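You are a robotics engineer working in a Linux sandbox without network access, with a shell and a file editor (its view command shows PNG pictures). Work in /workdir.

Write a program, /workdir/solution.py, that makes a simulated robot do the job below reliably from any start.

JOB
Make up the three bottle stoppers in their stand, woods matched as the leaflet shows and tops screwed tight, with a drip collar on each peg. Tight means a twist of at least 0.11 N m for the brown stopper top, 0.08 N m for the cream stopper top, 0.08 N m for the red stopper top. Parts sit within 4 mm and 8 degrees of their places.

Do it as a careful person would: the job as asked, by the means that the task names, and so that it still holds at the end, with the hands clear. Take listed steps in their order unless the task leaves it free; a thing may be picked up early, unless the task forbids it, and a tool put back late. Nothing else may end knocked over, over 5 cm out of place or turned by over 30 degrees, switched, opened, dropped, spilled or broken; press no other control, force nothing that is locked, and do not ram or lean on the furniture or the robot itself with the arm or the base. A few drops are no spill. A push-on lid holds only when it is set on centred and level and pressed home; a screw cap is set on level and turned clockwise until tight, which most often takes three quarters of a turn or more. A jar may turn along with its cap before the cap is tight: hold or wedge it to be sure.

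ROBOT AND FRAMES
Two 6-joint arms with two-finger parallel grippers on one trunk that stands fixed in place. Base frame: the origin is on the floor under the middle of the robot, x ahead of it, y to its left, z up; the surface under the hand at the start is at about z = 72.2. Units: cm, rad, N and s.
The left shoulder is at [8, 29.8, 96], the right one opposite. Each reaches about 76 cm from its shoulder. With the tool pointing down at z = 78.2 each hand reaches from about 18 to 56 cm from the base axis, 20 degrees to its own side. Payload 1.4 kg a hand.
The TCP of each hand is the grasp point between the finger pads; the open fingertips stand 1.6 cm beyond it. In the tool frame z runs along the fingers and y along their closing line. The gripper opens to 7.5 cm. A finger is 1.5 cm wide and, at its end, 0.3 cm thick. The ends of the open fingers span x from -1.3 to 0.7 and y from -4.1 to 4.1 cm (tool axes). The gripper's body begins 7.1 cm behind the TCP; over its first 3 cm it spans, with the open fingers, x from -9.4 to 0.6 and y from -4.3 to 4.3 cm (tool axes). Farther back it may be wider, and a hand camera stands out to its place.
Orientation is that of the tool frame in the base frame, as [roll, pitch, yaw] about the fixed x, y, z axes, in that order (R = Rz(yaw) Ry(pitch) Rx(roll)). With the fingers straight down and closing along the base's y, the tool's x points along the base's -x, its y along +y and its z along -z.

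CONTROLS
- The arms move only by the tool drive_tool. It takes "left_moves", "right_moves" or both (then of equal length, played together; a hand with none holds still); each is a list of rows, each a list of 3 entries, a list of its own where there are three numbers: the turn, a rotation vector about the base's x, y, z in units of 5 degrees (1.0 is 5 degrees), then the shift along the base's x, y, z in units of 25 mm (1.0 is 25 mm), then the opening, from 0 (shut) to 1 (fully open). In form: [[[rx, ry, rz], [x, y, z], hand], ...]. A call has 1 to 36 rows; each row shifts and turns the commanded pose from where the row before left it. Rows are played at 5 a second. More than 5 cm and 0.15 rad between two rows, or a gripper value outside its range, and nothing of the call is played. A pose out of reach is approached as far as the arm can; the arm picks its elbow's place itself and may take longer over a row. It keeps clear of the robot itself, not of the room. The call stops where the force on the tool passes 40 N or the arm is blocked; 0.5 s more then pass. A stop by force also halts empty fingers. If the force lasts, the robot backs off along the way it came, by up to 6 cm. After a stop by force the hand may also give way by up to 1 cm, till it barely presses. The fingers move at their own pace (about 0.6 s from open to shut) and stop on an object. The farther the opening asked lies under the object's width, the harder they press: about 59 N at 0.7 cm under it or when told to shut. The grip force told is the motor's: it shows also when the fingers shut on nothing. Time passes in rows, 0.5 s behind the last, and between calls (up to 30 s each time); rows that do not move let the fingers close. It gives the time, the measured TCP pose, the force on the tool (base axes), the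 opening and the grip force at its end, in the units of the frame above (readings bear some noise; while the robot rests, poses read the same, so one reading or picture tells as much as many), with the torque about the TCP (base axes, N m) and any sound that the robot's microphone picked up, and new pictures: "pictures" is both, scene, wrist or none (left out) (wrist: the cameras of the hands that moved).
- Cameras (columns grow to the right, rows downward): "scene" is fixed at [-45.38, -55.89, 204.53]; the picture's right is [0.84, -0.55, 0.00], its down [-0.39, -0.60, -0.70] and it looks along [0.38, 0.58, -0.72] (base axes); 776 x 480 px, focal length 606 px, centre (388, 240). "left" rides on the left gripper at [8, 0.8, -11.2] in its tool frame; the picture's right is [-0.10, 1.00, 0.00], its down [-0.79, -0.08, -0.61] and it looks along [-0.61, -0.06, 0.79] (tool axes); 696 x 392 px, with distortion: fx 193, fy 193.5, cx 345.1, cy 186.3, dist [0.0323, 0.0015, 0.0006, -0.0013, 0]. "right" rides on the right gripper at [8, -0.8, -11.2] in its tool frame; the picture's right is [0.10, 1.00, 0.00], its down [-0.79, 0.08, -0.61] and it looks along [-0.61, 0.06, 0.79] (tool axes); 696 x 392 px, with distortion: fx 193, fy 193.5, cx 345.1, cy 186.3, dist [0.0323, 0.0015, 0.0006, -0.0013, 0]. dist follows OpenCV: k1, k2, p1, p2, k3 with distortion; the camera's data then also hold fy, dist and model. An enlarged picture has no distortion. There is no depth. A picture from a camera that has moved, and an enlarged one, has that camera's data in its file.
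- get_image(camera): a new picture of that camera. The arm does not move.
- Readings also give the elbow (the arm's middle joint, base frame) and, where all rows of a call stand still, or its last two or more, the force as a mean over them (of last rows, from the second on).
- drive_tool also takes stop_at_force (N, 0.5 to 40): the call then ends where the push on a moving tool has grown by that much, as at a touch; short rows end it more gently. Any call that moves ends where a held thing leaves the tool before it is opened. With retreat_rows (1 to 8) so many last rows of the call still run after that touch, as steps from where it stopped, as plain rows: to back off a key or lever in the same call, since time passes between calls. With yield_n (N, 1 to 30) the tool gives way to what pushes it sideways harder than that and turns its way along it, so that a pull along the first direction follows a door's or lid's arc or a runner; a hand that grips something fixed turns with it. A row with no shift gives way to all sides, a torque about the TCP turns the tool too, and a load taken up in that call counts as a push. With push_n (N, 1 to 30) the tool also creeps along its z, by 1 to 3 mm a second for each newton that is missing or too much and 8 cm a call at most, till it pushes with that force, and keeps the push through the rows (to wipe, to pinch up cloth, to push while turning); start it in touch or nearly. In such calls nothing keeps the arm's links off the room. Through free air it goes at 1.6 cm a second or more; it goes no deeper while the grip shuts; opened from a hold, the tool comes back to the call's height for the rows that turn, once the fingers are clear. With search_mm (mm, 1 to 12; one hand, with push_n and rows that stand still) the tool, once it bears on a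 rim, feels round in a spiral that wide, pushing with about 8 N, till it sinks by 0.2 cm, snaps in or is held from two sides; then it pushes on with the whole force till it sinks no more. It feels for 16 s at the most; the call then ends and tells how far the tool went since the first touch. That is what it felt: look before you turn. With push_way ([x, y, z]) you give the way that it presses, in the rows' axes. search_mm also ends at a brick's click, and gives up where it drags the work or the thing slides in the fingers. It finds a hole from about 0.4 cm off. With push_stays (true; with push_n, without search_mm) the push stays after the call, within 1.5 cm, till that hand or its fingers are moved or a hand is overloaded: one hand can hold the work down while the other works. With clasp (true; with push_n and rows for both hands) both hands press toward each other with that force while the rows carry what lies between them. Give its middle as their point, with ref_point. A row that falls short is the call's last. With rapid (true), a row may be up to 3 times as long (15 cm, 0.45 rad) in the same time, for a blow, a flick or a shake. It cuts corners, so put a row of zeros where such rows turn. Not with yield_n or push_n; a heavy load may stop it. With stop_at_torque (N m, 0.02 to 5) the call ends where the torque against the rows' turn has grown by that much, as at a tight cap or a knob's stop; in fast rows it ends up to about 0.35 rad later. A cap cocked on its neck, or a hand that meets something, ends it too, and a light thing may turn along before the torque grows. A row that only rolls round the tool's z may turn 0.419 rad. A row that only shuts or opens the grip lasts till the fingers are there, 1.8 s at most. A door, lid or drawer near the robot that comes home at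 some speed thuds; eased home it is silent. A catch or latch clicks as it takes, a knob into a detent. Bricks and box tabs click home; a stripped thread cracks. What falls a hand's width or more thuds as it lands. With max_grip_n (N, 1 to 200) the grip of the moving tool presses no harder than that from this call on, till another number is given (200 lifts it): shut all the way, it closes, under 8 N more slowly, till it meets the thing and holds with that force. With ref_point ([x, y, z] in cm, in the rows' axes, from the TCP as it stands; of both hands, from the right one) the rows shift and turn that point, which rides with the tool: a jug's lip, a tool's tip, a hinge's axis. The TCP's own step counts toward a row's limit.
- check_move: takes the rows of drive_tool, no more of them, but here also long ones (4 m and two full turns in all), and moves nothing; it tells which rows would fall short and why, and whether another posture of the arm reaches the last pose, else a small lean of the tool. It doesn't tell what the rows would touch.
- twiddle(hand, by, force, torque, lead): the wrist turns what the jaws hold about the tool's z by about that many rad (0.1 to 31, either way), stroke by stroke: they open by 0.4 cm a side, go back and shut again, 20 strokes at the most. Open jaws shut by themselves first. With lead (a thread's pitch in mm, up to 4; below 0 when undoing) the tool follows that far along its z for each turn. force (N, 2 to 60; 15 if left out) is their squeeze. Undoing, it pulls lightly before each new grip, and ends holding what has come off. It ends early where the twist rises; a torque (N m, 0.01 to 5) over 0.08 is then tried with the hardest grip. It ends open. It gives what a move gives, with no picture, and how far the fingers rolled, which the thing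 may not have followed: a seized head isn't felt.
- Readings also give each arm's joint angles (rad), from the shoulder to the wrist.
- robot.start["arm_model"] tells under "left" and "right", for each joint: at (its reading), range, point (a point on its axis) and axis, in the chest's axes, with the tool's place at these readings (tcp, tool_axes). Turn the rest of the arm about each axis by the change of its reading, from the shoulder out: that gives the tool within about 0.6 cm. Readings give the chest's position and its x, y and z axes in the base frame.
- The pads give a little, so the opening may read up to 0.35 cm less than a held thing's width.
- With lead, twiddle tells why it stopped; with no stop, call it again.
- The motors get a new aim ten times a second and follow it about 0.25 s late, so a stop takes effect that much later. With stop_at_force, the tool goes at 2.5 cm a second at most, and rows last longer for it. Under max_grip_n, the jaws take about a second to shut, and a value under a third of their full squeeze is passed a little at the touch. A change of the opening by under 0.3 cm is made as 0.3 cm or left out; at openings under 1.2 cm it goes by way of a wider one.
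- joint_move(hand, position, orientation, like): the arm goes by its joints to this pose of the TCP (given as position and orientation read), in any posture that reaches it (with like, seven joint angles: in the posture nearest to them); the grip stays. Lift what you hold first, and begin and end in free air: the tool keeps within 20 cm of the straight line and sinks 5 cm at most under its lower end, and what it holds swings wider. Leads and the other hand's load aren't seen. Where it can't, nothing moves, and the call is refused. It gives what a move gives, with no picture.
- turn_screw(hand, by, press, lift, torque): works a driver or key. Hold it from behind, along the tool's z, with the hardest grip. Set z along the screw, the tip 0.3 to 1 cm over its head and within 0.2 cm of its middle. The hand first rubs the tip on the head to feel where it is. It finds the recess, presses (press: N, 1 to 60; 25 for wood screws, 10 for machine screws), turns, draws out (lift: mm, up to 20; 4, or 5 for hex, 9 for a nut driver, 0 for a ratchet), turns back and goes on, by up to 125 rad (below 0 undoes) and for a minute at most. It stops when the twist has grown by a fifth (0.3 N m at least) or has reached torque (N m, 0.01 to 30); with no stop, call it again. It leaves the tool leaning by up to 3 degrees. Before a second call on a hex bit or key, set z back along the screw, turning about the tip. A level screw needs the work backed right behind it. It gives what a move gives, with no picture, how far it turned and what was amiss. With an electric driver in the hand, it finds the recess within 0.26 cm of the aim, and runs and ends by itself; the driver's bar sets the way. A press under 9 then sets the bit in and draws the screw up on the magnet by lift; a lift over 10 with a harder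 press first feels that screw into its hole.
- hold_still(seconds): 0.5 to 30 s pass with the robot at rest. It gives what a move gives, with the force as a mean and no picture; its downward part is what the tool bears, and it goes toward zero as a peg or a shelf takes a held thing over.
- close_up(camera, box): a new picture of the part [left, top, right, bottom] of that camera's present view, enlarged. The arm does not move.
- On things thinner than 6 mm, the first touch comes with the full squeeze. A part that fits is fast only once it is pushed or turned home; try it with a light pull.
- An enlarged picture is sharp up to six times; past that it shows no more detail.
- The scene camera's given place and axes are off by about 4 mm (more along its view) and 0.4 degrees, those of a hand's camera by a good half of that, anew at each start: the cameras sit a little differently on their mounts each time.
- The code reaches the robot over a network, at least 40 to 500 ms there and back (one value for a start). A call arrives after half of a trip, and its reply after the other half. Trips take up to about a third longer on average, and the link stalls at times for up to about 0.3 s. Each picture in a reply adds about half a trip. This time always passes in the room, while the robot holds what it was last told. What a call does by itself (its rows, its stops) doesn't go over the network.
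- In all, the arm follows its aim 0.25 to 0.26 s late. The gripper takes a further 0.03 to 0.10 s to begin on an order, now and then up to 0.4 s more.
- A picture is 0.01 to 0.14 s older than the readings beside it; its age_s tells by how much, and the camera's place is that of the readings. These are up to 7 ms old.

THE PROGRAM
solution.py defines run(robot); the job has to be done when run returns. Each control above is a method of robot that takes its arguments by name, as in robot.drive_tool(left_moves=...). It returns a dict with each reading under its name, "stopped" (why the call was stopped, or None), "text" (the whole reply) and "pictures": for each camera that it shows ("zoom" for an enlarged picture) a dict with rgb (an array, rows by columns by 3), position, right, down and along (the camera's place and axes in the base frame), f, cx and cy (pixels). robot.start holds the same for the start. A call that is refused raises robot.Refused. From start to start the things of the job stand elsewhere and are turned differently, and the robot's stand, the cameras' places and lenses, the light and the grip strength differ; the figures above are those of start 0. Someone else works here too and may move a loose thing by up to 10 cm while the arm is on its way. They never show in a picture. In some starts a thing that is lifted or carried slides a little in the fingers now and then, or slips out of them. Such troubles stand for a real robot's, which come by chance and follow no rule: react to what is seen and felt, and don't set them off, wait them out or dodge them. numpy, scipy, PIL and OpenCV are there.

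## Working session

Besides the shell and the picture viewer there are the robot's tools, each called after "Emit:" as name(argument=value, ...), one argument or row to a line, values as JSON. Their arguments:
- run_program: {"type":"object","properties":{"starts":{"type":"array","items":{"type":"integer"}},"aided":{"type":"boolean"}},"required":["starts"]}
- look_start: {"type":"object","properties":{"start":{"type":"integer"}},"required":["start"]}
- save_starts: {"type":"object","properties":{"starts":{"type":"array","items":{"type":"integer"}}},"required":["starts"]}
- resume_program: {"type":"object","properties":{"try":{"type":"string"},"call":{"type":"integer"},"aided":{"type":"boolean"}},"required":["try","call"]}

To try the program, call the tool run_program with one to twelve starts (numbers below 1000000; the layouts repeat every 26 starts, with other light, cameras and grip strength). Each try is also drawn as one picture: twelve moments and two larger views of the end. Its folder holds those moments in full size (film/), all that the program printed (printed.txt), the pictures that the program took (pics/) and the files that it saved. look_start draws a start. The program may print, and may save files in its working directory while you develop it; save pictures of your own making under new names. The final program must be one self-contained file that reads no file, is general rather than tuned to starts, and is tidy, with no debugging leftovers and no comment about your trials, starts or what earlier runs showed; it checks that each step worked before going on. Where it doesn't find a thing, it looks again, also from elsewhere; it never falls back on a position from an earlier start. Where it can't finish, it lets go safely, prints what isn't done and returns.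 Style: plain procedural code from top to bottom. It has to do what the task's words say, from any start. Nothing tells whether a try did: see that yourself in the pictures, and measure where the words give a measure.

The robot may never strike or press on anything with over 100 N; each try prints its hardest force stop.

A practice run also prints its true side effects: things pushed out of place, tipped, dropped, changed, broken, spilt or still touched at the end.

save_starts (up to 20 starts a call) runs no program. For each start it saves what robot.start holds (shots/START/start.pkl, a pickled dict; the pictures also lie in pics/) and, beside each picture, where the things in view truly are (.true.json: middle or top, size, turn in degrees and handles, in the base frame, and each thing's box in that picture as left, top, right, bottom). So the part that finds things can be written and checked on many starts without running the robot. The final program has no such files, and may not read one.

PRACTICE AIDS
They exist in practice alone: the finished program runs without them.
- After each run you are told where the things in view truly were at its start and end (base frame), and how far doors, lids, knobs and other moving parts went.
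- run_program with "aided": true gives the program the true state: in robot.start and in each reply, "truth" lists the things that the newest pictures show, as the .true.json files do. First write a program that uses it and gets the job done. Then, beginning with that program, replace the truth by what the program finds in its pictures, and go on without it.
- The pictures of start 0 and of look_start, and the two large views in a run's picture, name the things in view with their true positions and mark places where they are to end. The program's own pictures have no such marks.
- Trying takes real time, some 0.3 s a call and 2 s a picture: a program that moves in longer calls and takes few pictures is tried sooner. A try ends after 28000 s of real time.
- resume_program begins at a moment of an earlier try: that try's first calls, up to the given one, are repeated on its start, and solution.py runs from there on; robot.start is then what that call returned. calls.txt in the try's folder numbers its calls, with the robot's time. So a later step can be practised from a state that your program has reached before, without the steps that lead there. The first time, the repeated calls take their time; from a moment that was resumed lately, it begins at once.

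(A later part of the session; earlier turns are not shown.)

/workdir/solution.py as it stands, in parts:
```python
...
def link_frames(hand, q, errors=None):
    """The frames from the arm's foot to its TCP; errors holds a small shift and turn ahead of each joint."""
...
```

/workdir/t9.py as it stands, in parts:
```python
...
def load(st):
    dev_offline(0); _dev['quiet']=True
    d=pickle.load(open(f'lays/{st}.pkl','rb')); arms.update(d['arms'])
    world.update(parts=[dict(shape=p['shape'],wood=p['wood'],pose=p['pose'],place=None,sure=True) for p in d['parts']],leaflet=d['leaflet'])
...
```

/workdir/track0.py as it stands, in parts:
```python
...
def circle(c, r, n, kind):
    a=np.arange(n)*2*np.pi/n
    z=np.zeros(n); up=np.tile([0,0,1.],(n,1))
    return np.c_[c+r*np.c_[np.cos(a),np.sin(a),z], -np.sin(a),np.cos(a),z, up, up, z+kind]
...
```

```bash
cd /workdir && cat src/d_motion.py
```

```text
# ---------------------------------------------------------------- keeping clear

# The middle of the pads, in tool axes.
PAD = np.array([-0.05, 0.0, 1.0])

# Balls that fill a finger: height along the tool, radius, and places along the tool's x.
FINGER = [(1.45, 0.15, (0.55, 0.1, -0.4)), (0.8, 0.22, (0.5, -0.3, -1.05)), (0.0, 0.28, (0.45, -0.6, -1.7)),
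          (-1.0, 0.38, (0.35, -0.7, -1.7, -2.6)), (-2.0, 0.6, (0.1, -1.2, -2.4, -3.4)),
          (-3.3, 0.85, (-0.1, -1.8, -3.5, -5.2)), (-5.1, 1.2, (-0.5, -2.8, -5.0, -6.8, -8.4))]
PALM = ([(x, y, -7.8, 1.3) for x in (0, -2.7, -5.4, -8.1) for y in (-4.8, -2.4, 0, 2.4, 4.8)]
        + [(-4.4, 0, -11.5, 3.0), (-4.4, 0, -16.6, 4.0), (-4.4, 0, -22.0, 4.5), (2, 0, -12, 1.5), (5.5, 0, -12.5, 1.5)])


def hand_balls(hand, opening):
    """Rows of centre and radius, in tool axes, of balls that fill a hand at an opening (or at many)."""
    fingers = [(x, side * r, z, r) for z, r, xs in FINGER for x in xs for side in (-1, 1)]
    balls = np.array(fingers + PALM + [(9, 0.8 * SIDE[hand], -12.5, 1.9)])
    balls[:, 3] += 0.025 * np.linalg.norm(balls[:, :3] - PAD, axis=1)
    apart = np.zeros_like(balls)
    apart[:len(fingers), 1] = np.sign(balls[:len(fingers), 1]) / 2
    return balls + np.multiply.outer(opening, apart)


def gaps(poses, balls, but=()):
    """For each pose, the least gap from the balls to the surfaces below and to everything else."""
    points = poses[0][..., None, :] + balls[..., :3] @ np.swapaxes(poses[1], -1, -2)
    local = in_stand_axes(points)
    below = np.minimum(points[..., 2] - TABLE, box_distance(points, BOARD))
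    over_stand = (np.abs(local[..., :2]) < STAND[1][:2]).all(-1)
    below = np.minimum(below, np.where(over_stand, local[..., 2] - STAND[1][2], np.inf))
    beside = np.minimum(box_distance(points, RACK), box_distance(local, (STAND[0], STAND[1] - 0.6 * UP)))
    beside = np.minimum(beside, body_distance(points) - 1.5)
    low, high = points.reshape(-1, 3).min(0) - 12, points.reshape(-1, 3).max(0) + 12
    for shape, pose in known_things(but):
        if (pose[0] > low).all() and (pose[0] < high).all():
            beside = np.minimum(beside, part_distance(points, shape, pose))
    if world['leaflet'] is not None:
        beside = np.minimum(beside, box_distance((points - world['leaflet'][0]) @ world['leaflet'][1], LEAFLET))
    return (below - balls[..., 3]).min(-1), (beside - balls[..., 3]).min(-1)


def loaded_balls(hand):
    arm = arms[hand]
    balls = hand_balls(hand, max(arm['opening'], arm['width']))
    if arm['held'] is None:
        return balls
    points = arm['hold'][0] + skin(arm['held']['shape']) @ arm['hold'][1].T
    return np.vstack([balls, np.c_[points, np.zeros(len(points))]])


# ---------------------------------------------------------------- moving

# How far the aim may lead the reading, and how stiff the joints are (N cm for a rad).
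LEAD = np.array([0.8, 0.8, 1.3, 0.04, 0.04, 0.04])
STIFFNESS = np.array([8000, 8000, 8000, 1000, 1000, 1000])
# What a route counts as being short of room where it may touch something.
GRAZE = 10.0


def joint_path(start, goal):
    return np.linspace(start, goal, int(np.abs(goal - start).max() / 0.06) + 2)


def raised(hand, q):
    """Joint angles over these: with the tool shifted up and back, or else with the whole arm swung up."""
    pose = link_frames(hand, q, arms[hand]['errors'])[-1]
    back = unit((shoulder(hand) - pose[0]) * (1, 1, 0))
    lifts = [rough_joints(hand, shifted(pose, up * UP + pull * back))
             for up, pull in ((3, 0), (6, 0), (6, 3), (10, 0), (10, 4), (14, 2), (14, 8), (20, 12))]
    swings = [q + angle * np.array([0, -1, elbow, wrist, 0, 0])
              for angle in (0.1, 0.25) for elbow, wrist in ((0, 0), (0.5, 0), (0, 0.7))]
    return [q] + [lift for lift in lifts + swings if joint_room(lift) > min(0.06, joint_room(q) - 0.01)]


def route(hand, goal):
    """Joint angles that lead to the goal by way of raised poses, and how much the room on the way is short of ample."""
    arm = arms[hand]
    balls = loaded_balls(hand)

    def clear(q):
        below, beside = gaps(link_frames(hand, q, arm['errors'])[-1], balls)
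        return np.minimum(0.4 * below, beside)

    def fault(a, b):
        path = joint_path(a, b)
        places, room = link_frames(hand, path, arm['errors'])[-1][0], clear(path)
        wanted = np.min([gap - 0.15 + 0.2 * np.linalg.norm((places - place) * (1.5, 1.5, 0.2), axis=1)
                         for place, gap in ends], 0)
        return max(0.0, (np.minimum(wanted, 3.0) - room).max()) + GRAZE * (room < np.minimum(wanted, 0.7) - 0.4).any()

    ends = [(link_frames(hand, q, arm['errors'])[-1][0], clear(q)) for q in (arm['q'], goal)]
    ups = [(q, fault(arm['q'], q)) for q in raised(hand, arm['q'])]
    downs = [(q, fault(q, goal)) for q in raised(hand, goal)]
    ways = [(f + g, np.abs(np.diff([arm['q'], a, b, goal], axis=0)).max(1).sum() / 30, a, b)
            for a, f in ups for b, g in downs]
    least, stops, short = math.inf, None, GRAZE
    for at_ends, way, a, b in sorted(ways, key=lambda way: way[0] + way[1]):
        if at_ends + way < least:
            faults = at_ends + fault(a, b)
            if faults + way < least:
                least, stops, short = faults + way, [arm['q'], a, b, goal], faults
    dev_log('  route', hand, short, min(clear(joint_path(a, b)).min() for a, b in zip(stops, stops[1:])), [gap for _, gap in ends]) if short > 0.2 else None  #dev
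    if short >= GRAZE:
        raise Trouble('there is no clear way for the arm')
    return stops, short


def travel_to_joints(hand, goal):
    """Follows a route, slowly where it is narrow."""
    stops, short = route(hand, goal)
    readings = []
    for a, b in zip(stops, stops[1:]):
        if np.abs(a - b).max() > 1e-6:
            readings += list(zip(*link_frames(hand, joint_path(a, b)[1:])[-1]))
    if readings:
        drive(hand, readings, 1.0 if short < 0.4 else 0.4)


def travel(hand, pose):
    """Brings the TCP to a pose through free air."""
    q = reach(hand, pose)[0]
    if joint_room(q) < 0:
        raise Trouble('a pose is out of reach')
    travel_to_joints(hand, q)


def move(hand, pose, pace=0.4):
    """Moves the TCP straight to a pose; the aim keeps its lead over the reading, to make up for sag and friction."""
    arm = arms[hand]
    q, reading = reach(hand, pose)
    if not np.isfinite(q).all():
        raise Trouble('a pose is out of reach')
    lead = np.clip(difference(arm['reading'], arm['aim']), -LEAD, LEAD)
    drive(hand, [nudged(reading, lead)], pace, rests=0)


def rise(hand, height):
    """Lifts the hand straight up, by less where the arm does not reach that high."""
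    lifts = [shifted(tool_pose(hand), share * height * UP) for share in (1.0, 0.7, 0.45)]
    move(hand, max(lifts, key=lambda lift: min(joint_room(reach(hand, lift)[0]), 0.02)))


def nudge(hand, step, pace=0.4):
    """Shifts the aim by a step that is given in the board frame."""
    arm = arms[hand]
    drive(hand, [shifted(arm['aim'], step @ correction(hand, arm['q'])[1])], pace, rests=0)


def steer(hand, local, goal, heights):
    """Works a point of the tool down to each height over a goal, taking out what it strays at every step."""
    for height in heights:
        tool = tool_pose(hand)
        miss = goal + height * UP - tool[0] - tool[1] @ local
        if np.linalg.norm(miss[:2]) > 0.04 or abs(miss[2]) > 0.12:
            nudge(hand, miss * (0.85, 0.85, 1.0 if abs(miss[2]) > 0.12 else 0.0))
            dev_log('  steer', height, miss, '->', goal + height * UP - tool_pose(hand)[0] - tool_pose(hand)[1] @ local)  #dev


def grip(hand, opening, force=FULL_GRIP):
    arms[hand]['opening'] = opening
    return drive(hand, [], max_grip_n=force)


def pressing(hand, pose, point, push):
    """The aim under which the tool, held up at a pose, pushes with a force (N) at a point."""
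    q = reach(hand, pose)[0]
    if not np.isfinite(q).all():
        raise Trouble('a pose is out of reach')
    frames = link_frames(hand, q + np.vstack([np.zeros(6), 1e-4 * np.eye(6)]), arms[hand]['errors'])[-1]
    slopes = np.array([difference((frames[0][0], frames[1][0]), (p, r)) for p, r in zip(*frames)][1:]) / 1e-4
    torques = slopes @ np.r_[push, np.cross(point - pose[0], push)]
    return link_frames(hand, q + torques / STIFFNESS)[-1]
```

```bash
cd /workdir && cp solution.py final53.py && cat src/a_base.py
```

```text
"""Makes up three bottle stoppers in their stand and puts a drip collar on each peg.

Lengths are in cm. Unless said otherwise, places are in the board frame: its origin is the middle of the
parts board's top face, x points away from the robot, y to its left and z up. The hand cameras tie each
arm to that frame: every picture of the board, rack and stand refines a model of the arm's errors.
"""
import itertools
import math

import cv2
import numpy as np
from scipy.spatial.transform import Rotation

UP = np.array([0.0, 0.0, 1.0])
SIDE = {'left': 1.0, 'right': -1.0}
OTHER = {'left': 'right', 'right': 'left'}

# The robot's joint ranges. The elbow stays short of straight, where the reckoned force is not to be trusted.
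JOINT_LOW = np.array([-2.58, -1.53, 0.43, -1.535, 0.035, -2.059])
JOINT_HIGH = np.array([3.01, 2.05, 3.05, 1.535, 3.106, 2.059])
WRIST_TO_TCP = np.array([4.4, 0.0, 16.63])
POINTING_DOWN = np.diag([-1.0, 1.0, -1.0])
FULL_OPENING = 7.5
FULL_GRIP = 59
# In the base frame: the beam that bears the arms, and how thick a shoulder is.
BEAM = (np.array([-30.0, -43.0, 0.0]), np.array([16.0, 43.0, 85.5]))
SHOULDER_RADIUS = 5.5

# The furniture of the job.
BOARD_HEIGHT = 73.4
TABLE = -1.2
BOARD = (np.array([-16.0, -40.0, TABLE]), np.array([16.0, 40.0, 0.0]))
RACK = (np.array([-8.8, 20.7, 0.0]), np.array([8.8, 24.3, 4.0]))
STAND = (np.array([-4.0, -13.5, 0.0]), np.array([4.0, 13.5, 4.2]))
STAND_HOME = np.array([6.0, 0.0, 0.0])
LEAFLET = (np.array([-0.2, -21.3, -0.6]), np.array([14.0, 21.3, 30.2]))
LEAFLET_LEAN = math.radians(29.4)
HOLES = {'left': 5.8, 'middle': 0.0, 'right': -5.8}
PEGS = {'left': 11.0, 'right': -11.0}

# The leaflet's woods for each hole: the ring's, then the top's.
WOODS = {'left': ('cream', 'brown'), 'middle': ('red', 'cream'), 'right': ('brown', 'red')}
KIT = ([('cone', 'steel')] * 3 + [('ring', ring) for ring, _ in WOODS.values()]
       + [(top + ' top', top) for _, top in WOODS.values()] + [('collar', 'red')] * 2)

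# The parts are solids of revolution: rows of radius and height, from the end that goes down.
BORE = [(0, 1.5), (0.4, 1.5), (0.4, 0)]
PROFILES = {
    'cone': [(0, 0), (0.23, 0), (0.95, 3.0), (1.0, 3.8), (1.24, 3.8), (1.24, 5.2), (0.39, 5.2), (0.39, 7.75),
             (0.3, 7.9), (0, 7.9)],
    'ring': [(0.44, 0), (1.58, 0), (1.58, 1.6), (0.44, 1.6)],
    'collar': [(1.62, 0), (2.38, 0), (2.38, 2.0), (1.62, 2.0)],
    'red top': BORE + [(1.29, 0), (1.33, 0.35), (1.52, 0.7), (1.65, 1.4), (1.7, 2.1), (1.69, 2.8), (1.56, 3.4),
                       (1.39, 3.7), (0, 3.7)],
    'brown top': BORE + [(1.29, 0), (1.28, 0.3), (1.13, 0.7), (1.17, 1.1), (1.39, 1.5), (1.7, 2.1), (1.79, 2.75),
                         (1.67, 3.35), (1.32, 3.9), (0.71, 4.29), (0, 4.4)],
    'cream top': BORE + [(1.3, 0), (1.555, 0.55), (1.69, 1.3), (1.7, 2.1), (1.58, 2.9), (1.345, 3.7), (1.01, 4.35),
                         (0.58, 4.78), (0, 4.9)],
    'peg': [(0, 0), (1.5, 0), (1.5, 2.15), (1.3, 2.4), (0, 2.4)]}
# A stopper is a cone, a ring and a top in one; its top stands higher while it is loose.
TOP_HEIGHTS = {f'{state} {wood} stopper': (wood + ' top', height)
               for _, wood in WOODS.values() for state, height in (('loose', 7.2), ('tight', 6.8))}
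PROFILES.update({shape: PROFILES['cone'][:6] + [(1.58, 5.2), (1.58, height)]
                 + [(r, z + height) for r, z in PROFILES[top][len(BORE):]]
                 for shape, (top, height) in TOP_HEIGHTS.items()})
CONE_BANDS = (1.9, 2.0, 2.4, 2.5, 2.9, 3.0)

# For each kind of part: how high its foot is on its seat, and how high where it first meets the hole, stud or peg.
SEATED = {'cone': 0.4, 'ring': 5.6, 'top': 7.65, 'stopper': 0.4, 'collar': 4.2}
ENTRY = {'cone': 4.2, 'ring': 8.3, 'top': 8.3, 'stopper': 4.2, 'collar': 6.5}

world = {}
arms = {}


class Trouble(Exception):
    """A step did not work out; the caller looks again and tries anew."""


# ---------------------------------------------------------------- geometry

def unit(v):
    return v / (np.linalg.norm(v, axis=-1, keepdims=True) + 1e-12)


def rotation(vector):
    """The matrix of a rotation vector, or the matrices of rows of them."""
    vector = np.array(vector, float)
    return cv2.Rodrigues(vector)[0] if vector.ndim == 1 else Rotation.from_rotvec(vector).as_matrix()


def rotation_vector(matrix):
    skew = np.array([matrix[2, 1] - matrix[1, 2], matrix[0, 2] - matrix[2, 0], matrix[1, 0] - matrix[0, 1]])
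    if np.trace(matrix) < -0.99:
        return cv2.Rodrigues(np.array(matrix))[0].ravel()
    return unit(skew) * math.atan2(np.linalg.norm(skew), np.trace(matrix) - 1)


def about_axis(axis, angle):
    """The matrix (or matrices) of a turn about the x (0), y (1) or z (2) axis."""
    a, b = (axis + 1) % 3, (axis + 2) % 3
    matrix = np.zeros(np.shape(angle) + (3, 3))
    matrix[..., axis, axis] = 1
    matrix[..., a, a] = matrix[..., b, b] = np.cos(angle)
    matrix[..., b, a] = np.sin(angle)
    matrix[..., a, b] = -matrix[..., b, a]
    return matrix


def about_x(angle):
    return about_axis(0, angle)


def about_y(angle):
    return about_axis(1, angle)


def about_z(angle):
    return about_axis(2, angle)


def tool_axes(heading, lean):
    """Tool axes with a level closing line; the fingers lean from straight down toward the heading (degrees)."""
    return about_z(np.radians(heading)) @ about_y(-np.radians(lean)) @ POINTING_DOWN


def direction(heading, tilt):
    """The unit vector that is tilted from straight up toward the heading (degrees)."""
    return about_z(np.radians(heading)) @ about_y(np.radians(tilt)) @ UP


def angle_between(a, b):
    return math.degrees(math.atan2(np.linalg.norm(np.cross(a, b)), np.dot(a, b)))


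def swing(a, b):
    """The shortest rotation that takes direction a to direction b."""
    pivot = np.cross(a, b)
    if np.linalg.norm(pivot) < 1e-6:
        pivot = np.cross(a, [0.3, 0.9, 0.1])
    return rotation(unit(pivot) * math.radians(angle_between(a, b)))


def compose(a, b):
    """Pose b, given in frame a. A pose is a pair of a position and a matrix of axes, or of stacks of them."""
    return a[0] + (a[1] @ b[0][..., None])[..., 0], a[1] @ b[1]


def inverse(a):
    back = np.swapaxes(a[1], -1, -2)
    return -(back @ a[0][..., None])[..., 0], back


def shifted(pose, step):
    return pose[0] + step, pose[1]


def turned(pose, point, matrix):
    return point + matrix @ (pose[0] - point), matrix @ pose[1]


def difference(a, b):
    """The shift and the rotation vector that lead from pose a to pose b."""
    return np.r_[b[0] - a[0], rotation_vector(b[1] @ a[1].T)]


def nudged(pose, change):
    return pose[0] + change[:3], rotation(change[3:6]) @ pose[1]


def pose_doubt(shifts, turns, axes=np.eye(3)):
    """The covariance of a pose whose spreads are given along the axes, for each of them or for all alike."""
    both = np.kron(np.eye(2), axes)
    return both @ np.diag(np.r_[np.ones(3) * shifts, np.ones(3) * turns] ** 2) @ both.T


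def box_distance(points, box):
    out = np.maximum(box[0] - points, points - box[1])
    return np.linalg.norm(np.maximum(out, 0), axis=-1) + np.minimum(out.max(-1), 0)


def in_stand_axes(points):
    return (points - world['stand'][0]) @ world['stand'][1]


def surface_height(points, margin=0.0):
    """The height of the table, the board, the rack or the stand under each point."""
    height = np.full(points.shape[:-1], TABLE)
    for places, (low, high) in ((points, BOARD), (points, RACK), (in_stand_axes(points), STAND)):
        height[((places[..., :2] > low[:2] + margin) & (places[..., :2] < high[:2] - margin)).all(-1)] = high[2]
    return height


def furniture_distance(points):
    return np.min([points[..., 2] - TABLE, box_distance(points, BOARD), box_distance(points, RACK),
                   box_distance(in_stand_axes(points), STAND)], 0)


def on_stand(y, z):
    return compose(world['stand'], (np.array([0.0, y, z]), np.eye(3)))


def kind(shape):
    return shape.split()[-1]


def seat_pose(shape, place):
    """The pose of a part at the left, middle or right place for its kind."""
    return on_stand((PEGS if shape == 'collar' else HOLES)[place], SEATED[kind(shape)])


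def among(part, parts):
    return any(part is other for other in parts)


def stack_at(place):
    """The parts that sit at a hole, from the bottom up."""
    stack = [part for part in world['parts'] if part['place'] == place and part['shape'] != 'collar']
    return sorted(stack, key=lambda part: SEATED[kind(part['shape'])])


# ---------------------------------------------------------------- the arms' kinematics and errors

def link_frames(hand, q, errors=None):
    """The frames from the arm's foot to its TCP; errors holds a small shift and turn ahead of each joint."""
    side, q = SIDE[hand], q.T
    links = [(about_z(-side * q[0]), (2, 0, 0)), (about_y(q[1]), (0, 0, 26.4)),
             (about_y(q[2] - math.pi / 2), (24.5, 0, 6)), (about_y(q[3] - math.pi / 2), (0, 0, -7.4)),
             (about_x(side * (q[4] - math.pi / 2)), (0, 0, 0)), (about_z(side * q[5]) @ POINTING_DOWN, WRIST_TO_TCP)]
    position, axes = np.array([6, 30 * side, 96.0]), np.eye(3)
    frames = []
    for i, (turn, offset) in enumerate(links):
        if errors is not None:
            position, axes = position + axes @ errors[i, :3], axes @ rotation(errors[i, 3:])
        frames.append((position, axes))
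        axes = axes @ turn
        position = position + axes @ offset
    return frames + [(position, axes)]


def solve_joints(hand, pose):
    """The joint angles for a pose (or many) as the motors read it; not numbers beyond the arm's length."""
    side = SIDE[hand]
    x, y, z = np.moveaxis(pose[0] - pose[1] @ WRIST_TO_TCP - (6, 30 * side, 96.0), -1, 0)
    swivel = np.arctan2(y, x)
    m = np.moveaxis(about_z(-swivel) @ pose[1] @ POINTING_DOWN, (-2, -1), (0, 1))
    pitch, yaw, roll = np.arctan2(m[0, 2], m[2, 2]), np.arcsin(np.clip(-m[1, 2], -1, 1)), np.arctan2(m[1, 0], m[1, 1])
    out, high = np.hypot(x, y) - 2 + 7.4 * np.sin(pitch), z + 7.4 * np.cos(pitch)
    forearm = math.hypot(24.5, 6)
    bend = (out ** 2 + high ** 2 - 26.4 ** 2 - forearm ** 2) / (2 * 26.4 * forearm)
    bend = np.arccos(np.where(np.abs(bend) <= 1, bend, np.nan))
    upper = np.arctan2(out, high) - np.arctan2(forearm * np.sin(bend), 26.4 + forearm * np.cos(bend))
    elbow = bend + math.atan2(6, 24.5)
    return np.stack([-side * swivel, upper, elbow, pitch + math.pi - upper - elbow,
                     side * yaw + math.pi / 2, side * roll], -1)


def joint_room(q):
    """How far the joints are from their ends. A nearly straight elbow gains little reach, so its room counts half."""
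    return np.nan_to_num(np.minimum((q - JOINT_LOW) * (1, 1, 0.5, 1, 1, 1), JOINT_HIGH - q).min(-1), nan=-1.0)


def correction(hand, q):
    """The pose that takes what the motors read at these angles to the true place in the board frame."""
    return compose(link_frames(hand, q, arms[hand]['errors'])[-1], inverse(link_frames(hand, q)[-1]))


def shoulder(hand):
    return np.array([6, 30 * SIDE[hand], 96.0]) + arms[hand]['errors'][0, :3]


def in_base_frame(hand, points):
    return (points - shoulder(hand)) @ rotation(arms[hand]['errors'][0, 3:]) + (6, 30 * SIDE[hand], 96.0)


def body_distance(points):
    """How far points are from the robot's beam and shoulders."""
    points = in_base_frame('left', points)
    x, y, z = np.moveaxis(points, -1, 0)
    to_shoulder = np.hypot(np.hypot(x - 6, np.abs(y) - 30), np.maximum(z - 96, 0)) - SHOULDER_RADIUS
    return np.minimum(box_distance(points, BEAM), to_shoulder)


def rough_joints(hand, pose):
    """The joint angles that bring the TCP about to a true pose (or many), heeding the chief errors only."""
    errors = arms[hand]['errors']
    q = solve_joints(hand, (in_base_frame(hand, pose[0]), rotation(-errors[0, 3:]) @ pose[1]))
    return q - (0, errors[1, 4], errors[2, 4], errors[3, 4], SIDE[hand] * errors[4, 3], SIDE[hand] * errors[5, 5])


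def reach(hand, pose):
    """The joint angles and the reading that bring the TCP truly to a pose (or many)."""
    q = rough_joints(hand, pose)
    for _ in range(3):
        beyond = np.isnan(q).any(-1, keepdims=True)
        reading = compose(inverse(correction(hand, np.where(beyond, arms[hand]['q'], q))), pose)
        q = np.where(beyond, np.nan, solve_joints(hand, reading))
    return q, reading


def tool_pose(hand):
    return compose(correction(hand, arms[hand]['q']), arms[hand]['reading'])


def expected_eye(hand, q, given):
    """The true pose of a hand camera whose given pose was read at q, and how it depends on the errors."""
    errors = arms[hand]['errors']
    frames = link_frames(hand, q, errors)
    position, axes = compose(frames[-1], compose(inverse(link_frames(hand, q)[-1]), given))
    tool = frames[-1][1]
    position, axes = position + tool @ errors[6, :3], rotation(tool @ errors[6, 3:]) @ axes
    slopes = np.zeros((6, 7, 6))
    for i, (origin, frame) in enumerate(frames[:-1] + [(position, tool)]):
        slopes[:3, i, :3] = frame if i else np.eye(3)
        slopes[:3, i, 3:] = np.cross(frame.T, position - origin).T
        slopes[3:, i, 3:] = frame
    return (position, axes), slopes.reshape(6, 42)


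def calibrate(hand):
    """Fits the arm's errors to the camera poses that were measured so far; later ones count for more."""
    arm = arms[hand]
    spread = np.tile([0.12, 0.12, 0.12, 0.008, 0.008, 0.008], (7, 1))
    spread[0] = arm['foot_spread']
    spread[3, 4], spread[4, 3], spread[5, 5], spread[5, 2] = 0.06, 0.04, 0.07, 0.4
    spread[6] = *arm['mount_spread'], 0.005, 0.005, 0.005
    mean = np.zeros((7, 6))
    mean[0] = arm['foot']
    mean[6, :3] = arm['mount']
    for _ in range(3 if len(arm['sightings']) < 8 else 1):
        matrix = np.diag(spread.ravel() ** -2.0)
        vector = matrix @ (mean - arm['errors']).ravel()
        for age, (q, given, seen, information) in enumerate(arm['sightings'][::-1]):
            eye, slopes = expected_eye(hand, q, given)
            noise = pose_doubt(0.03, 0.0012) * (1 + age / 6)
            weight = np.linalg.inv(np.linalg.inv(information) + noise)
            miss = difference(eye, seen)
            weight /= 1 + (miss @ weight @ miss) / 40 * (len(arm['sightings']) >= 8)
            matrix += slopes.T @ weight @ slopes
            vector += slopes.T @ weight @ miss
        arm['doubt'] = np.linalg.inv(matrix)
        arm['errors'] = arm['errors'] + (arm['doubt'] @ vector).reshape(7, 6)


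# ---------------------------------------------------------------- talking to the robot

def take_readings(reply):
    for hand, arm in arms.items():
        if hand + '_position' in reply:
            roll, pitch, yaw = reply[hand + '_orientation']
            arm['reading'] = np.array(reply[hand + '_position'], float), about_z(yaw) @ about_y(pitch) @ about_x(roll)
            arm['q'] = np.delete(np.array(reply[hand + '_joint angles'], float), 2)
            arm['width'] = reply[hand + '_width']


def call(control, **arguments):
    try:
        reply = getattr(world['robot'], control)(**arguments)
    except world['robot'].Refused as refusal:
        raise Trouble(f'{control} was refused: {refusal}') from refusal
    take_readings(reply)
    dev_call(control, arguments, reply)  #dev
    return reply


def begin(robot):
    world.clear()
    world.update(robot=robot, stand=(STAND_HOME, np.eye(3)), leaflet=None, surveys=0, failed=[], grasp=None,
                 parts=[dict(shape=shape, wood=wood, pose=None, place=None, sure=True) for shape, wood in KIT])
    for hand in SIDE:
        arms[hand] = dict(errors=np.zeros((7, 6)), sightings=[], mount=np.zeros(3), mount_spread=np.full(3, 0.25),
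                          foot=np.array([-47, 0, -BOARD_HEIGHT, 0, 0, 0]), opening=FULL_OPENING, held=None,
                          foot_spread=np.array([20, 20, 0.7, 0.008, 0.008, 0.1]))
        calibrate(hand)
    take_readings(robot.start)
    for arm in arms.values():
        arm['aim'] = arm['reading']


def drive(hand, readings, pace=1.0, rests=1, **options):
    """Drives the aim through poses given as readings; tells the reply of the last call."""
    arm = arms[hand]
    share = float(np.clip(arm['opening'] / FULL_OPENING, 0, 1))
    stops = [arm['aim']] + list(readings)
    legs = [difference(a, b) for a, b in zip(stops, stops[1:])]
    lengths = [max(np.linalg.norm(leg[:3]) / 3.8, np.linalg.norm(leg[3:]) / 0.14, 1e-6) for leg in legs]
    marks = np.cumsum([0] + lengths) / pace
    aims = stops[:1]
    for mark in np.linspace(0, marks[-1], math.ceil(marks[-1]) + 1)[1:]:
        i = min(np.searchsorted(marks, mark), len(legs)) - 1
        aims.append(nudged(stops[i], legs[i] * (mark - marks[i]) / (marks[i + 1] - marks[i])))
    steps = [difference(a, b) for a, b in zip(aims, aims[1:])] + [np.zeros(6)] * rests
    rows = [[(s[3:] / math.radians(5)).tolist(), (s[:3] / 2.5).tolist(), share] for s in steps]
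    for first in range(0, len(rows), 36):
        reply = call('drive_tool', pictures='none', **{hand + '_moves': rows[first:first + 36]}, **options)
        if reply['stopped']:
            arm['aim'] = arm['reading']
            raise Trouble(f"the {hand} arm was stopped: {reply['stopped']}")
    arm['aim'] = aims[-1]
    return reply
```

```bash
cd /workdir && cat src/f_planning.py
```

```text
# ---------------------------------------------------------------- choosing grasps

# The height on each shape's axis where the pads take it, and the tilts at which it may be put down.
WAISTS = {'cone': 4.7, 'ring': 0.9, 'collar': 1.2, 'red top': 2.15, 'brown top': 2.7, 'cream top': 1.9}
RESTS = {'cone': (76,), 'ring': (0, 20), 'collar': (0, 20), 'red top': (0, 87), 'brown top': (0, 72),
         'cream top': (0, 90)}
WAISTS.update({shape: height + WAISTS[top] for shape, (top, height) in TOP_HEIGHTS.items()})
RESTS.update({shape: (82,) for shape in TOP_HEIGHTS})
REVERSIBLE = ('ring', 'collar')
# How much wider than a part the fingers open, what putting it down on the way costs, and a top's first turn (degrees).
SPARE = 1.5
REGRASP = 3.0
STROKE = 60


def tool_turns(cants, leans):
    """Tool axes of every heading and these leans, with the closing line so many degrees off level."""
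    heading, cant, lean = np.radians(np.array(list(itertools.product(range(0, 360, 15), cants, leans))).T)
    return about_z(heading) @ about_x(cant) @ about_y(-lean) @ POINTING_DOWN


# Far parts leave a narrow choice of leans, between the arm's reach and the camera's meeting the board.
LEVEL_TURNS = tool_turns([0], range(-35, 66, 5))
ALL_TURNS = tool_turns([0, -10, 10, -20, 20, -28, 28], [*range(-35, 41, 5), 42, 44, *range(46, 53), 55, 60, 65])


def waist(shape, pose):
    return pose[0] + WAISTS[shape] * pose[1][..., 2]


def lacking(have, least, ample):
    """The cost of having little room: none where it is ample, 1 at the least that will do, endless below that."""
    return np.where(have < least, np.inf, (np.maximum(ample - have, 0) / (ample - least)) ** 2)


def pose_costs(hand, poses, openings, but):
    """The cost of coming down to each tool pose, and how far short of it the fingers have to stop."""
    room = np.minimum(*[joint_room(reach(hand, shifted(poses, height * UP))[0]) for height in (0, 6)])
    costs, short = 3 * lacking(room, 0.04, 0.3), np.zeros(len(room))
    rows = np.nonzero(np.isfinite(costs) & (poses[1][:, 2, 2] < -0.25))[0]
    costs[np.setdiff1d(np.arange(len(room)), rows)] = np.inf
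    if len(rows):
        balls = hand_balls(hand, np.broadcast_to(openings, room.shape)[rows])
        below, beside = gaps((poses[0][rows], poses[1][rows]), balls, but)
        above = gaps((poses[0][rows] + 2.5 * UP, poses[1][rows]), balls, but)[1]
        short[rows] = np.maximum(0.2 - below, 0)
        costs[rows] += 2 * lacking(0.55 - short[rows], 0, 0.5) + 3 * lacking(np.minimum(beside, above), 0.2, 1.3)
    by_the_tips = np.maximum(-short * poses[1][:, 2, 2] - 0.1, 0)
    return costs + 35 * by_the_tips ** 2, short


def pinches(shape, pose, turns):
    """The tool poses that take a part under these turns, the openings that they need and the cost of their skew."""
    centre, closing = waist(shape, pose), turns[:, :, 1]
    across = (pose[0] + skin(shape) @ pose[1].T - centre) @ closing.T
    low, high = across.min(0), across.max(0)
    skew = np.arcsin(np.minimum(np.abs(closing @ pose[1][:, 2]), 1))
    costs = 4 * np.sin(2 * skew) ** 2 + skew + 6 * closing[:, 2] ** 2 + lacking(FULL_OPENING - high + low, 1.2, SPARE)
    places = centre + closing * (low + high)[:, None] / 2 - turns @ PAD
    return (places, turns), np.minimum(high - low + SPARE, FULL_OPENING), costs


def lies_in_hand(shape, axis, turns):
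    """A number for the way that a part's axis lies in the hand under each turn."""
    x, y, z = (axis @ turns).T
    way = np.where(z > 0, -1, 1) if shape in REVERSIBLE else 1
    lean, skew = np.degrees([np.arctan2(-way * x, -way * z), np.arcsin(np.clip(way * y, -1, 1))])
    return (np.rint(lean / 5) % 72 * 13 + np.rint(skew / 15) + 6).astype(int)


def seat_costs(hand, shape, seat, poses, openings, but):
    """The cost of seating a part from each tool pose. A top needs room for a stroke; the camera should look aslant."""
    costs = []
    for stroke in np.radians(np.linspace(0, -STROKE, 4)) if kind(shape) == 'top' else [0.0]:
        swung = compose((seat[0], about_z(stroke)), shifted(poses, -seat[0]))
        costs.append(pose_costs(hand, swung, openings, but)[0])
    return np.mean(costs, 0) + 1.5 * (1 + poses[1][:, 2, 2]) + 30 * np.maximum(poses[1][:, 2, 0], 0) ** 2


def clear_spots(part):
    """Places spread over the board where there is room to put a part down."""
    grid = np.array([(x, y, 1.5) for x in np.arange(-11, 11.1, 2) for y in np.arange(-35, 35.1, 2)])
    room = gaps((grid, np.eye(3)), np.zeros((1, 4)), [part])[1] - length(part['shape']) / 2
    spots = []
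    for i in np.argsort(0.12 * grid[:, 0] - np.minimum(room, 6)):
        if room[i] > 2.0 and all(np.linalg.norm(grid[i, :2] - spot[:2]) > 8 for spot in spots):
            spots.append(grid[i] * (1, 1, 0))
    return spots[:14]


def poses_on_spot(shape, spot, tilt):
    """The poses of every heading in which a tilted part touches the board with its waist over a spot."""
    lying = about_y(math.radians(tilt))
    centre = spot - ((skin(shape) - WAISTS[shape] * UP) @ lying.T)[:, 2].min() * UP
    headings = about_z(np.radians(range(0, 360 if tilt else 1, 15)))
    return [(centre - WAISTS[shape] * axes[:, 2], axes) for axes in headings @ lying]


def rolling_cost(shape, pose):
    """The cost of laying a part on its side where it has only a short way to roll to an edge of the board."""
    across = np.abs(np.cross(pose[1][:, 2], UP)[:2])
    way = ((BOARD[1] - np.abs(waist(shape, pose)))[:2] / (across + 1e-6)).min()
    return np.clip(1 - way / 13, 0, 1) ** 2 * (np.linalg.norm(across) > 0.7)


def way_stations(part):
    """Resting poses to put a part down in, each with the cost of every turn of either hand there."""
    shape, stations = part['shape'], []
    for spot, tilt in itertools.product(clear_spots(part), RESTS[shape]):
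        poses = poses_on_spot(shape, spot, tilt)
        tools = waist(shape, poses[0]) - LEVEL_TURNS @ PAD, LEVEL_TURNS
        costs = {hand: pose_costs(hand, tools, 6.5, [part])[0] for hand in SIDE}
        for pose in poses:
            skewed = pinches(shape, pose, LEVEL_TURNS)[2] + 0.5 * (0 < tilt < 45) + rolling_cost(shape, pose)
            stations.append(dict(pose=pose, costs={hand: costs[hand] + skewed for hand in SIDE},
                                 lies=lies_in_hand(shape, pose[1][:, 2], LEVEL_TURNS)))
    return stations


def plan(part, seat):
    """The first grasp of the cheapest way to a seat, by way of stations where no one grasp serves at both ends.

    Grasps like those that have failed on the part cost more. At the end of the reach only the fingertips take it.
    """
    shape, pose = part['shape'], part['pose']
    turns = about_z(math.atan2(pose[1][1, 2], pose[1][0, 2])) @ ALL_TURNS
    poses, openings, skewed = pinches(shape, pose, turns)
    lies = lies_in_hand(shape, pose[1][:, 2], turns)
    seated, widths, _ = pinches(shape, shifted(seat, 0.4 * UP), LEVEL_TURNS)
    for back in (0.0, 0.25, 0.25):
        poses = shifted(poses, -back * turns[:, :, 2])
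        starts = {hand: pose_costs(hand, poses, openings, [part]) for hand in SIDE}
        if any(np.isfinite(costs + skewed).any() for costs, _ in starts.values()):
            break
    to_come, stations = {}, []
    for hand, (costs, _) in starts.items():
        for axes in [axes for other, taker, axes in world['failed'] if other is part and taker == hand]:
            costs += 4 * np.exp(5 * (np.einsum('ijk,jk->i', turns, axes) - 3))
        to_come[hand] = np.full(72 * 13, np.inf)
        np.minimum.at(to_come[hand], lies_in_hand(shape, UP, LEVEL_TURNS),
                      seat_costs(hand, shape, seat, seated, widths - 0.7, [part]))

    def cheapest():
        totals = {hand: starts[hand][0] + skewed + to_come[hand][lies] for hand in SIDE}
        return min((totals[hand].min(), hand, totals[hand].argmin()) for hand in SIDE)

    if cheapest()[0] > REGRASP:
        stations = way_stations(part)
        for _ in range(3):
            for station in stations:
                onward = [station['costs'][hand] + to_come[hand][station['lies']] for hand in SIDE]
                station['to come'] = REGRASP + np.min(onward)
            for station, hand in itertools.product(stations, SIDE):
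                np.minimum.at(to_come[hand], station['lies'], station['costs'][hand] + station['to come'])
    if cheapest()[0] == math.inf:
        to_come = {hand: np.full(72 * 13, 5 * REGRASP) for hand in SIDE}
    cost, hand, i = cheapest()
    grasp = poses[0][i] + starts[hand][1][i] * UP, turns[i]
    return dict(cost=cost, hand=hand, pose=grasp, opening=openings[i], stations=stations)


def holding_poses(hold, pose, step=10):
    """The tool poses that bring a held part to a pose, all round its axis."""
    spins = about_z(np.radians(np.arange(0, 360, step)))
    return compose((pose[0], pose[1] @ spins), inverse(hold))


def best_station(hand, part, hold, stations):
    """The cost, the part's pose and the tool's pose for putting a held part down where it is best taken on from."""
    best = math.inf, None, None
    for station in sorted(stations, key=lambda station: station['to come']):
        if station['to come'] < best[0]:
            poses = holding_poses(hold, station['pose'])
            costs, short = pose_costs(hand, poses, 6.5, [part])
            costs += 6 * poses[1][:, 2, 1] ** 2 + rolling_cost(part['shape'], station['pose'])
            i = costs.argmin()
            if costs[i] + station['to come'] < best[0]:
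                best = costs[i] + station['to come'], station['pose'], (poses[0][i] + short[i] * UP, poses[1][i])
    return best


def best_seating(hand, part, hold, seat):
    """The cost and the tool's pose for bringing a held part to its seat."""
    poses = holding_poses(hold, shifted(seat, 0.4 * UP))
    costs = seat_costs(hand, part['shape'], seat, poses, 2 * max(r for r, _ in PROFILES[part['shape']]) + 0.8, [part])
    i = costs.argmin()
    return costs[i], (poses[0][i] - 0.4 * UP, poses[1][i])
```

View /workdir/runs/054_start173/scene.png

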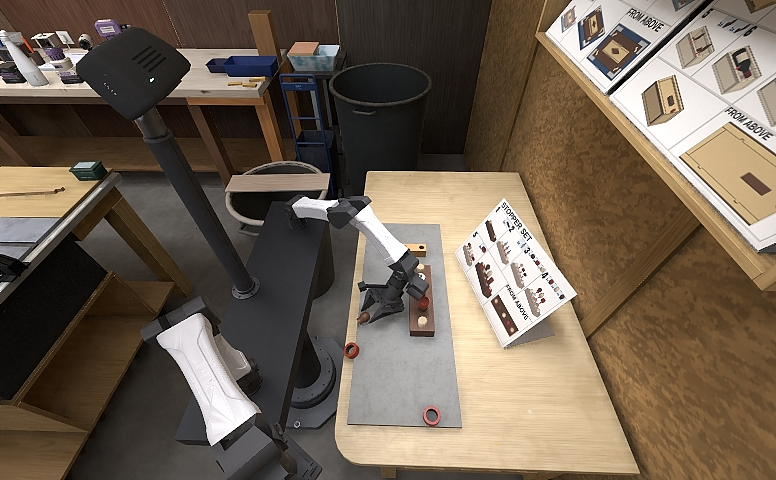

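```bash
cd /workdir && export OMP_NUM_THREADS=1 && ls runs/054_start173 runs/054_start173/pics 2>/dev/null | head -30; python - <<'E'
import numpy as np, json
import solution as S
q=np.array([0.604,1.182,1.012,1.175,1.019,1.038])
fr=S.link_frames('left',q)
for f in fr: print(np.round(f[0],1), np.round(f[1],2).tolist())
from PIL import Image
im=Image.open('runs/054_start173/scene.png').crop((340,230,480,350)).resize((1120,960),Image.LANCZOS); im.save('v/z.png')
E
cat t11.py | head -40
```

```text
runs/054_start173:
calls.txt
film
film.png
pics
printed.txt
right.png
scene.png
solution.py

runs/054_start173/pics:
664_scene.json
664_scene.png
665_right.json
665_right.png
[ 6. 30. 96.] [[1.0, 0.0, 0.0], [0.0, 1.0, 0.0], [0.0, 0.0, 1.0]]
[ 7.6 28.9 96. ] [[0.82, 0.57, 0.0], [-0.57, 0.82, 0.0], [0.0, 0.0, 1.0]]
[ 27.8  15.  106. ] [[0.31, 0.57, 0.76], [-0.22, 0.82, -0.53], [-0.93, 0.0, 0.38]]
[47.   1.7 96.6] [[0.67, 0.57, 0.48], [-0.46, 0.82, -0.33], [-0.58, 0.0, 0.81]]
[45.6  2.6 89.4] [[0.8, 0.57, 0.19], [-0.55, 0.82, -0.13], [-0.23, 0.0, 0.97]]
[45.6  2.6 89.4] [[0.8, 0.39, 0.46], [-0.55, 0.77, 0.32], [-0.23, -0.51, 0.83]]
[34.8 -4.4 78. ] [[-0.74, -0.49, -0.46], [-0.38, 0.87, -0.32], [0.55, -0.07, -0.83]]
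from core import *
import pickle, sys, glob
def load(path):
    dev_offline(0); d=pickle.load(open(path,'rb')); arms.update(d['arms']); world.update(d['world'])
if __name__=='__main__':
    load(sorted(glob.glob('runs/028_start2/s065*trouble.pkl'))[1])
    hand='right'; arm=arms[hand]; part=arm['held']; shape=part['shape']
    print(len(clear_spots(part)), clear_spots(part))
    for tilt in (82,60,45,20,0):
        for spot in clear_spots(part)[:8]:
            best=min(pose_costs(hand,holding_poses(arm['hold'],pose),6.5,[part])[0].min() for pose in poses_on_spot(shape,spot,tilt)[::2])
            print(tilt,spot,best)
```

View /workdir/v/z.png

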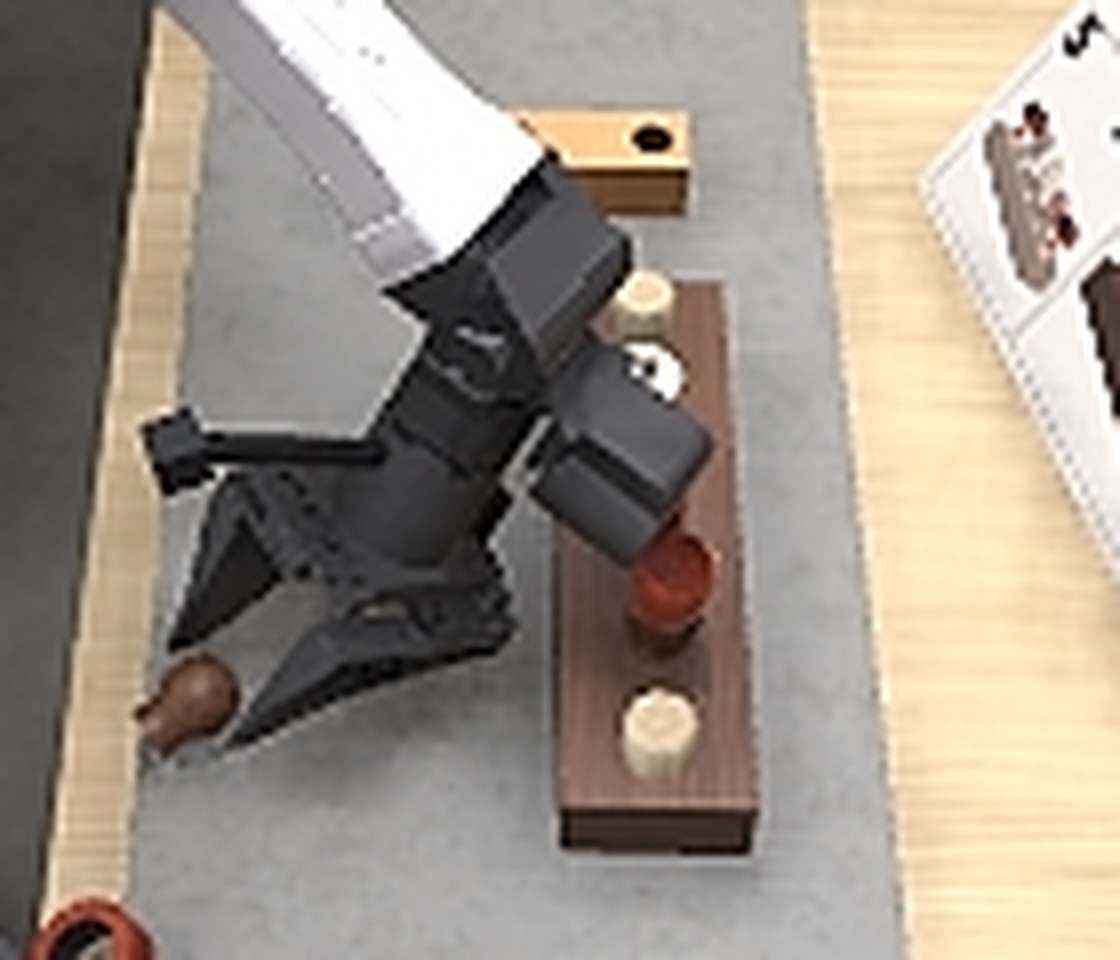

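```bash
cd /workdir && export OMP_NUM_THREADS=1 && grep -n "hand_balls\|loaded_balls\|gaps(" src/*.py && cat runs/054_start173/pics/664_scene.json && python - <<'E'
import numpy as np, json, itertools, cv2
import solution as S
from PIL import Image
c=json.load(open('runs/054_start173/pics/664_scene.json'))
q=np.array([0.604,1.182,1.012,1.175,1.019,1.038])
fr=S.link_frames('left',q)
P=np.array(c['position']);R=np.array([c['right'],c['down'],c['along']])
def pr(p):
    v=R@(p-P); return np.array([c['cx']+c['f']*v[0]/v[2], c['cy']+c['f']*v[1]/v[2]])
im=np.array(Image.open('runs/054_start173/scene.png').convert('RGB').crop((340,230,480,350)).resize((1120,960),Image.LANCZOS))
def px(p): return tuple(((pr(p)-(340,230))*8).astype(int).tolist())
o,A=fr[4]
cs=[o+A@np.array([x,y,z]) for x,y,z in itertools.product((3.8,9.0),(-2.9,2.9),(-2.9,2.9))]
for i,j in itertools.combinations(range(8),2):
    if bin(i^j).count('1')==1: cv2.line(im,px(cs[i]),px(cs[j]),(0,255,0),1)
for f in fr: cv2.circle(im,px(f[0]),5,(255,0,0),-1)
cv2.circle(im,px(np.array([53.8,-2.1,84.3])),5,(0,255,255),-1)
Image.fromarray(im).save('v/z.png')
E
```

```text
src/d_motion.py:14:def hand_balls(hand, opening):
src/d_motion.py:24:def gaps(poses, balls, but=()):
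src/d_motion.py:42:def loaded_balls(hand):
src/d_motion.py:44:    balls = hand_balls(hand, max(arm['opening'], arm['width']))
src/d_motion.py:78:    balls = loaded_balls(hand)
src/d_motion.py:81:        below, beside = gaps(link_frames(hand, q, arm['errors'])[-1], balls)
src/e_looking.py:140:                     and gaps(pose, hand_balls(hand, FULL_OPENING))[1] > 0.5][:1]:
src/e_looking.py:153:    usable = (joint_room(q) > 0.13) & (np.minimum(*gaps(poses, hand_balls(hand, FULL_OPENING))) > 4)
src/f_planning.py:43:        balls = hand_balls(hand, np.broadcast_to(openings, room.shape)[rows])
src/f_planning.py:44:        below, beside = gaps((poses[0][rows], poses[1][rows]), balls, but)
src/f_planning.py:45:        above = gaps((poses[0][rows] + 2.5 * UP, poses[1][rows]), balls, but)[1]
src/f_planning.py:83:    room = gaps((grid, np.eye(3)), np.zeros((1, 4)), [part])[1] - length(part['shape']) / 2
src/g_handling.py:83:    if kind(shape) in ('top', 'stopper') and min(gaps(deeper, hand_balls(hand, way['opening']), [part])) > 0.4:
{"position": [44.51, -58.92, 174.53], "right": [0.9996, 0.0276, 0.0], "down": [0.0204, -0.7411, -0.6711], "along": [-0.0185, 0.6708, -0.7414], "f": 323.3, "cx": 388.0, "cy": 240.0, "age_s": 0.083}
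```

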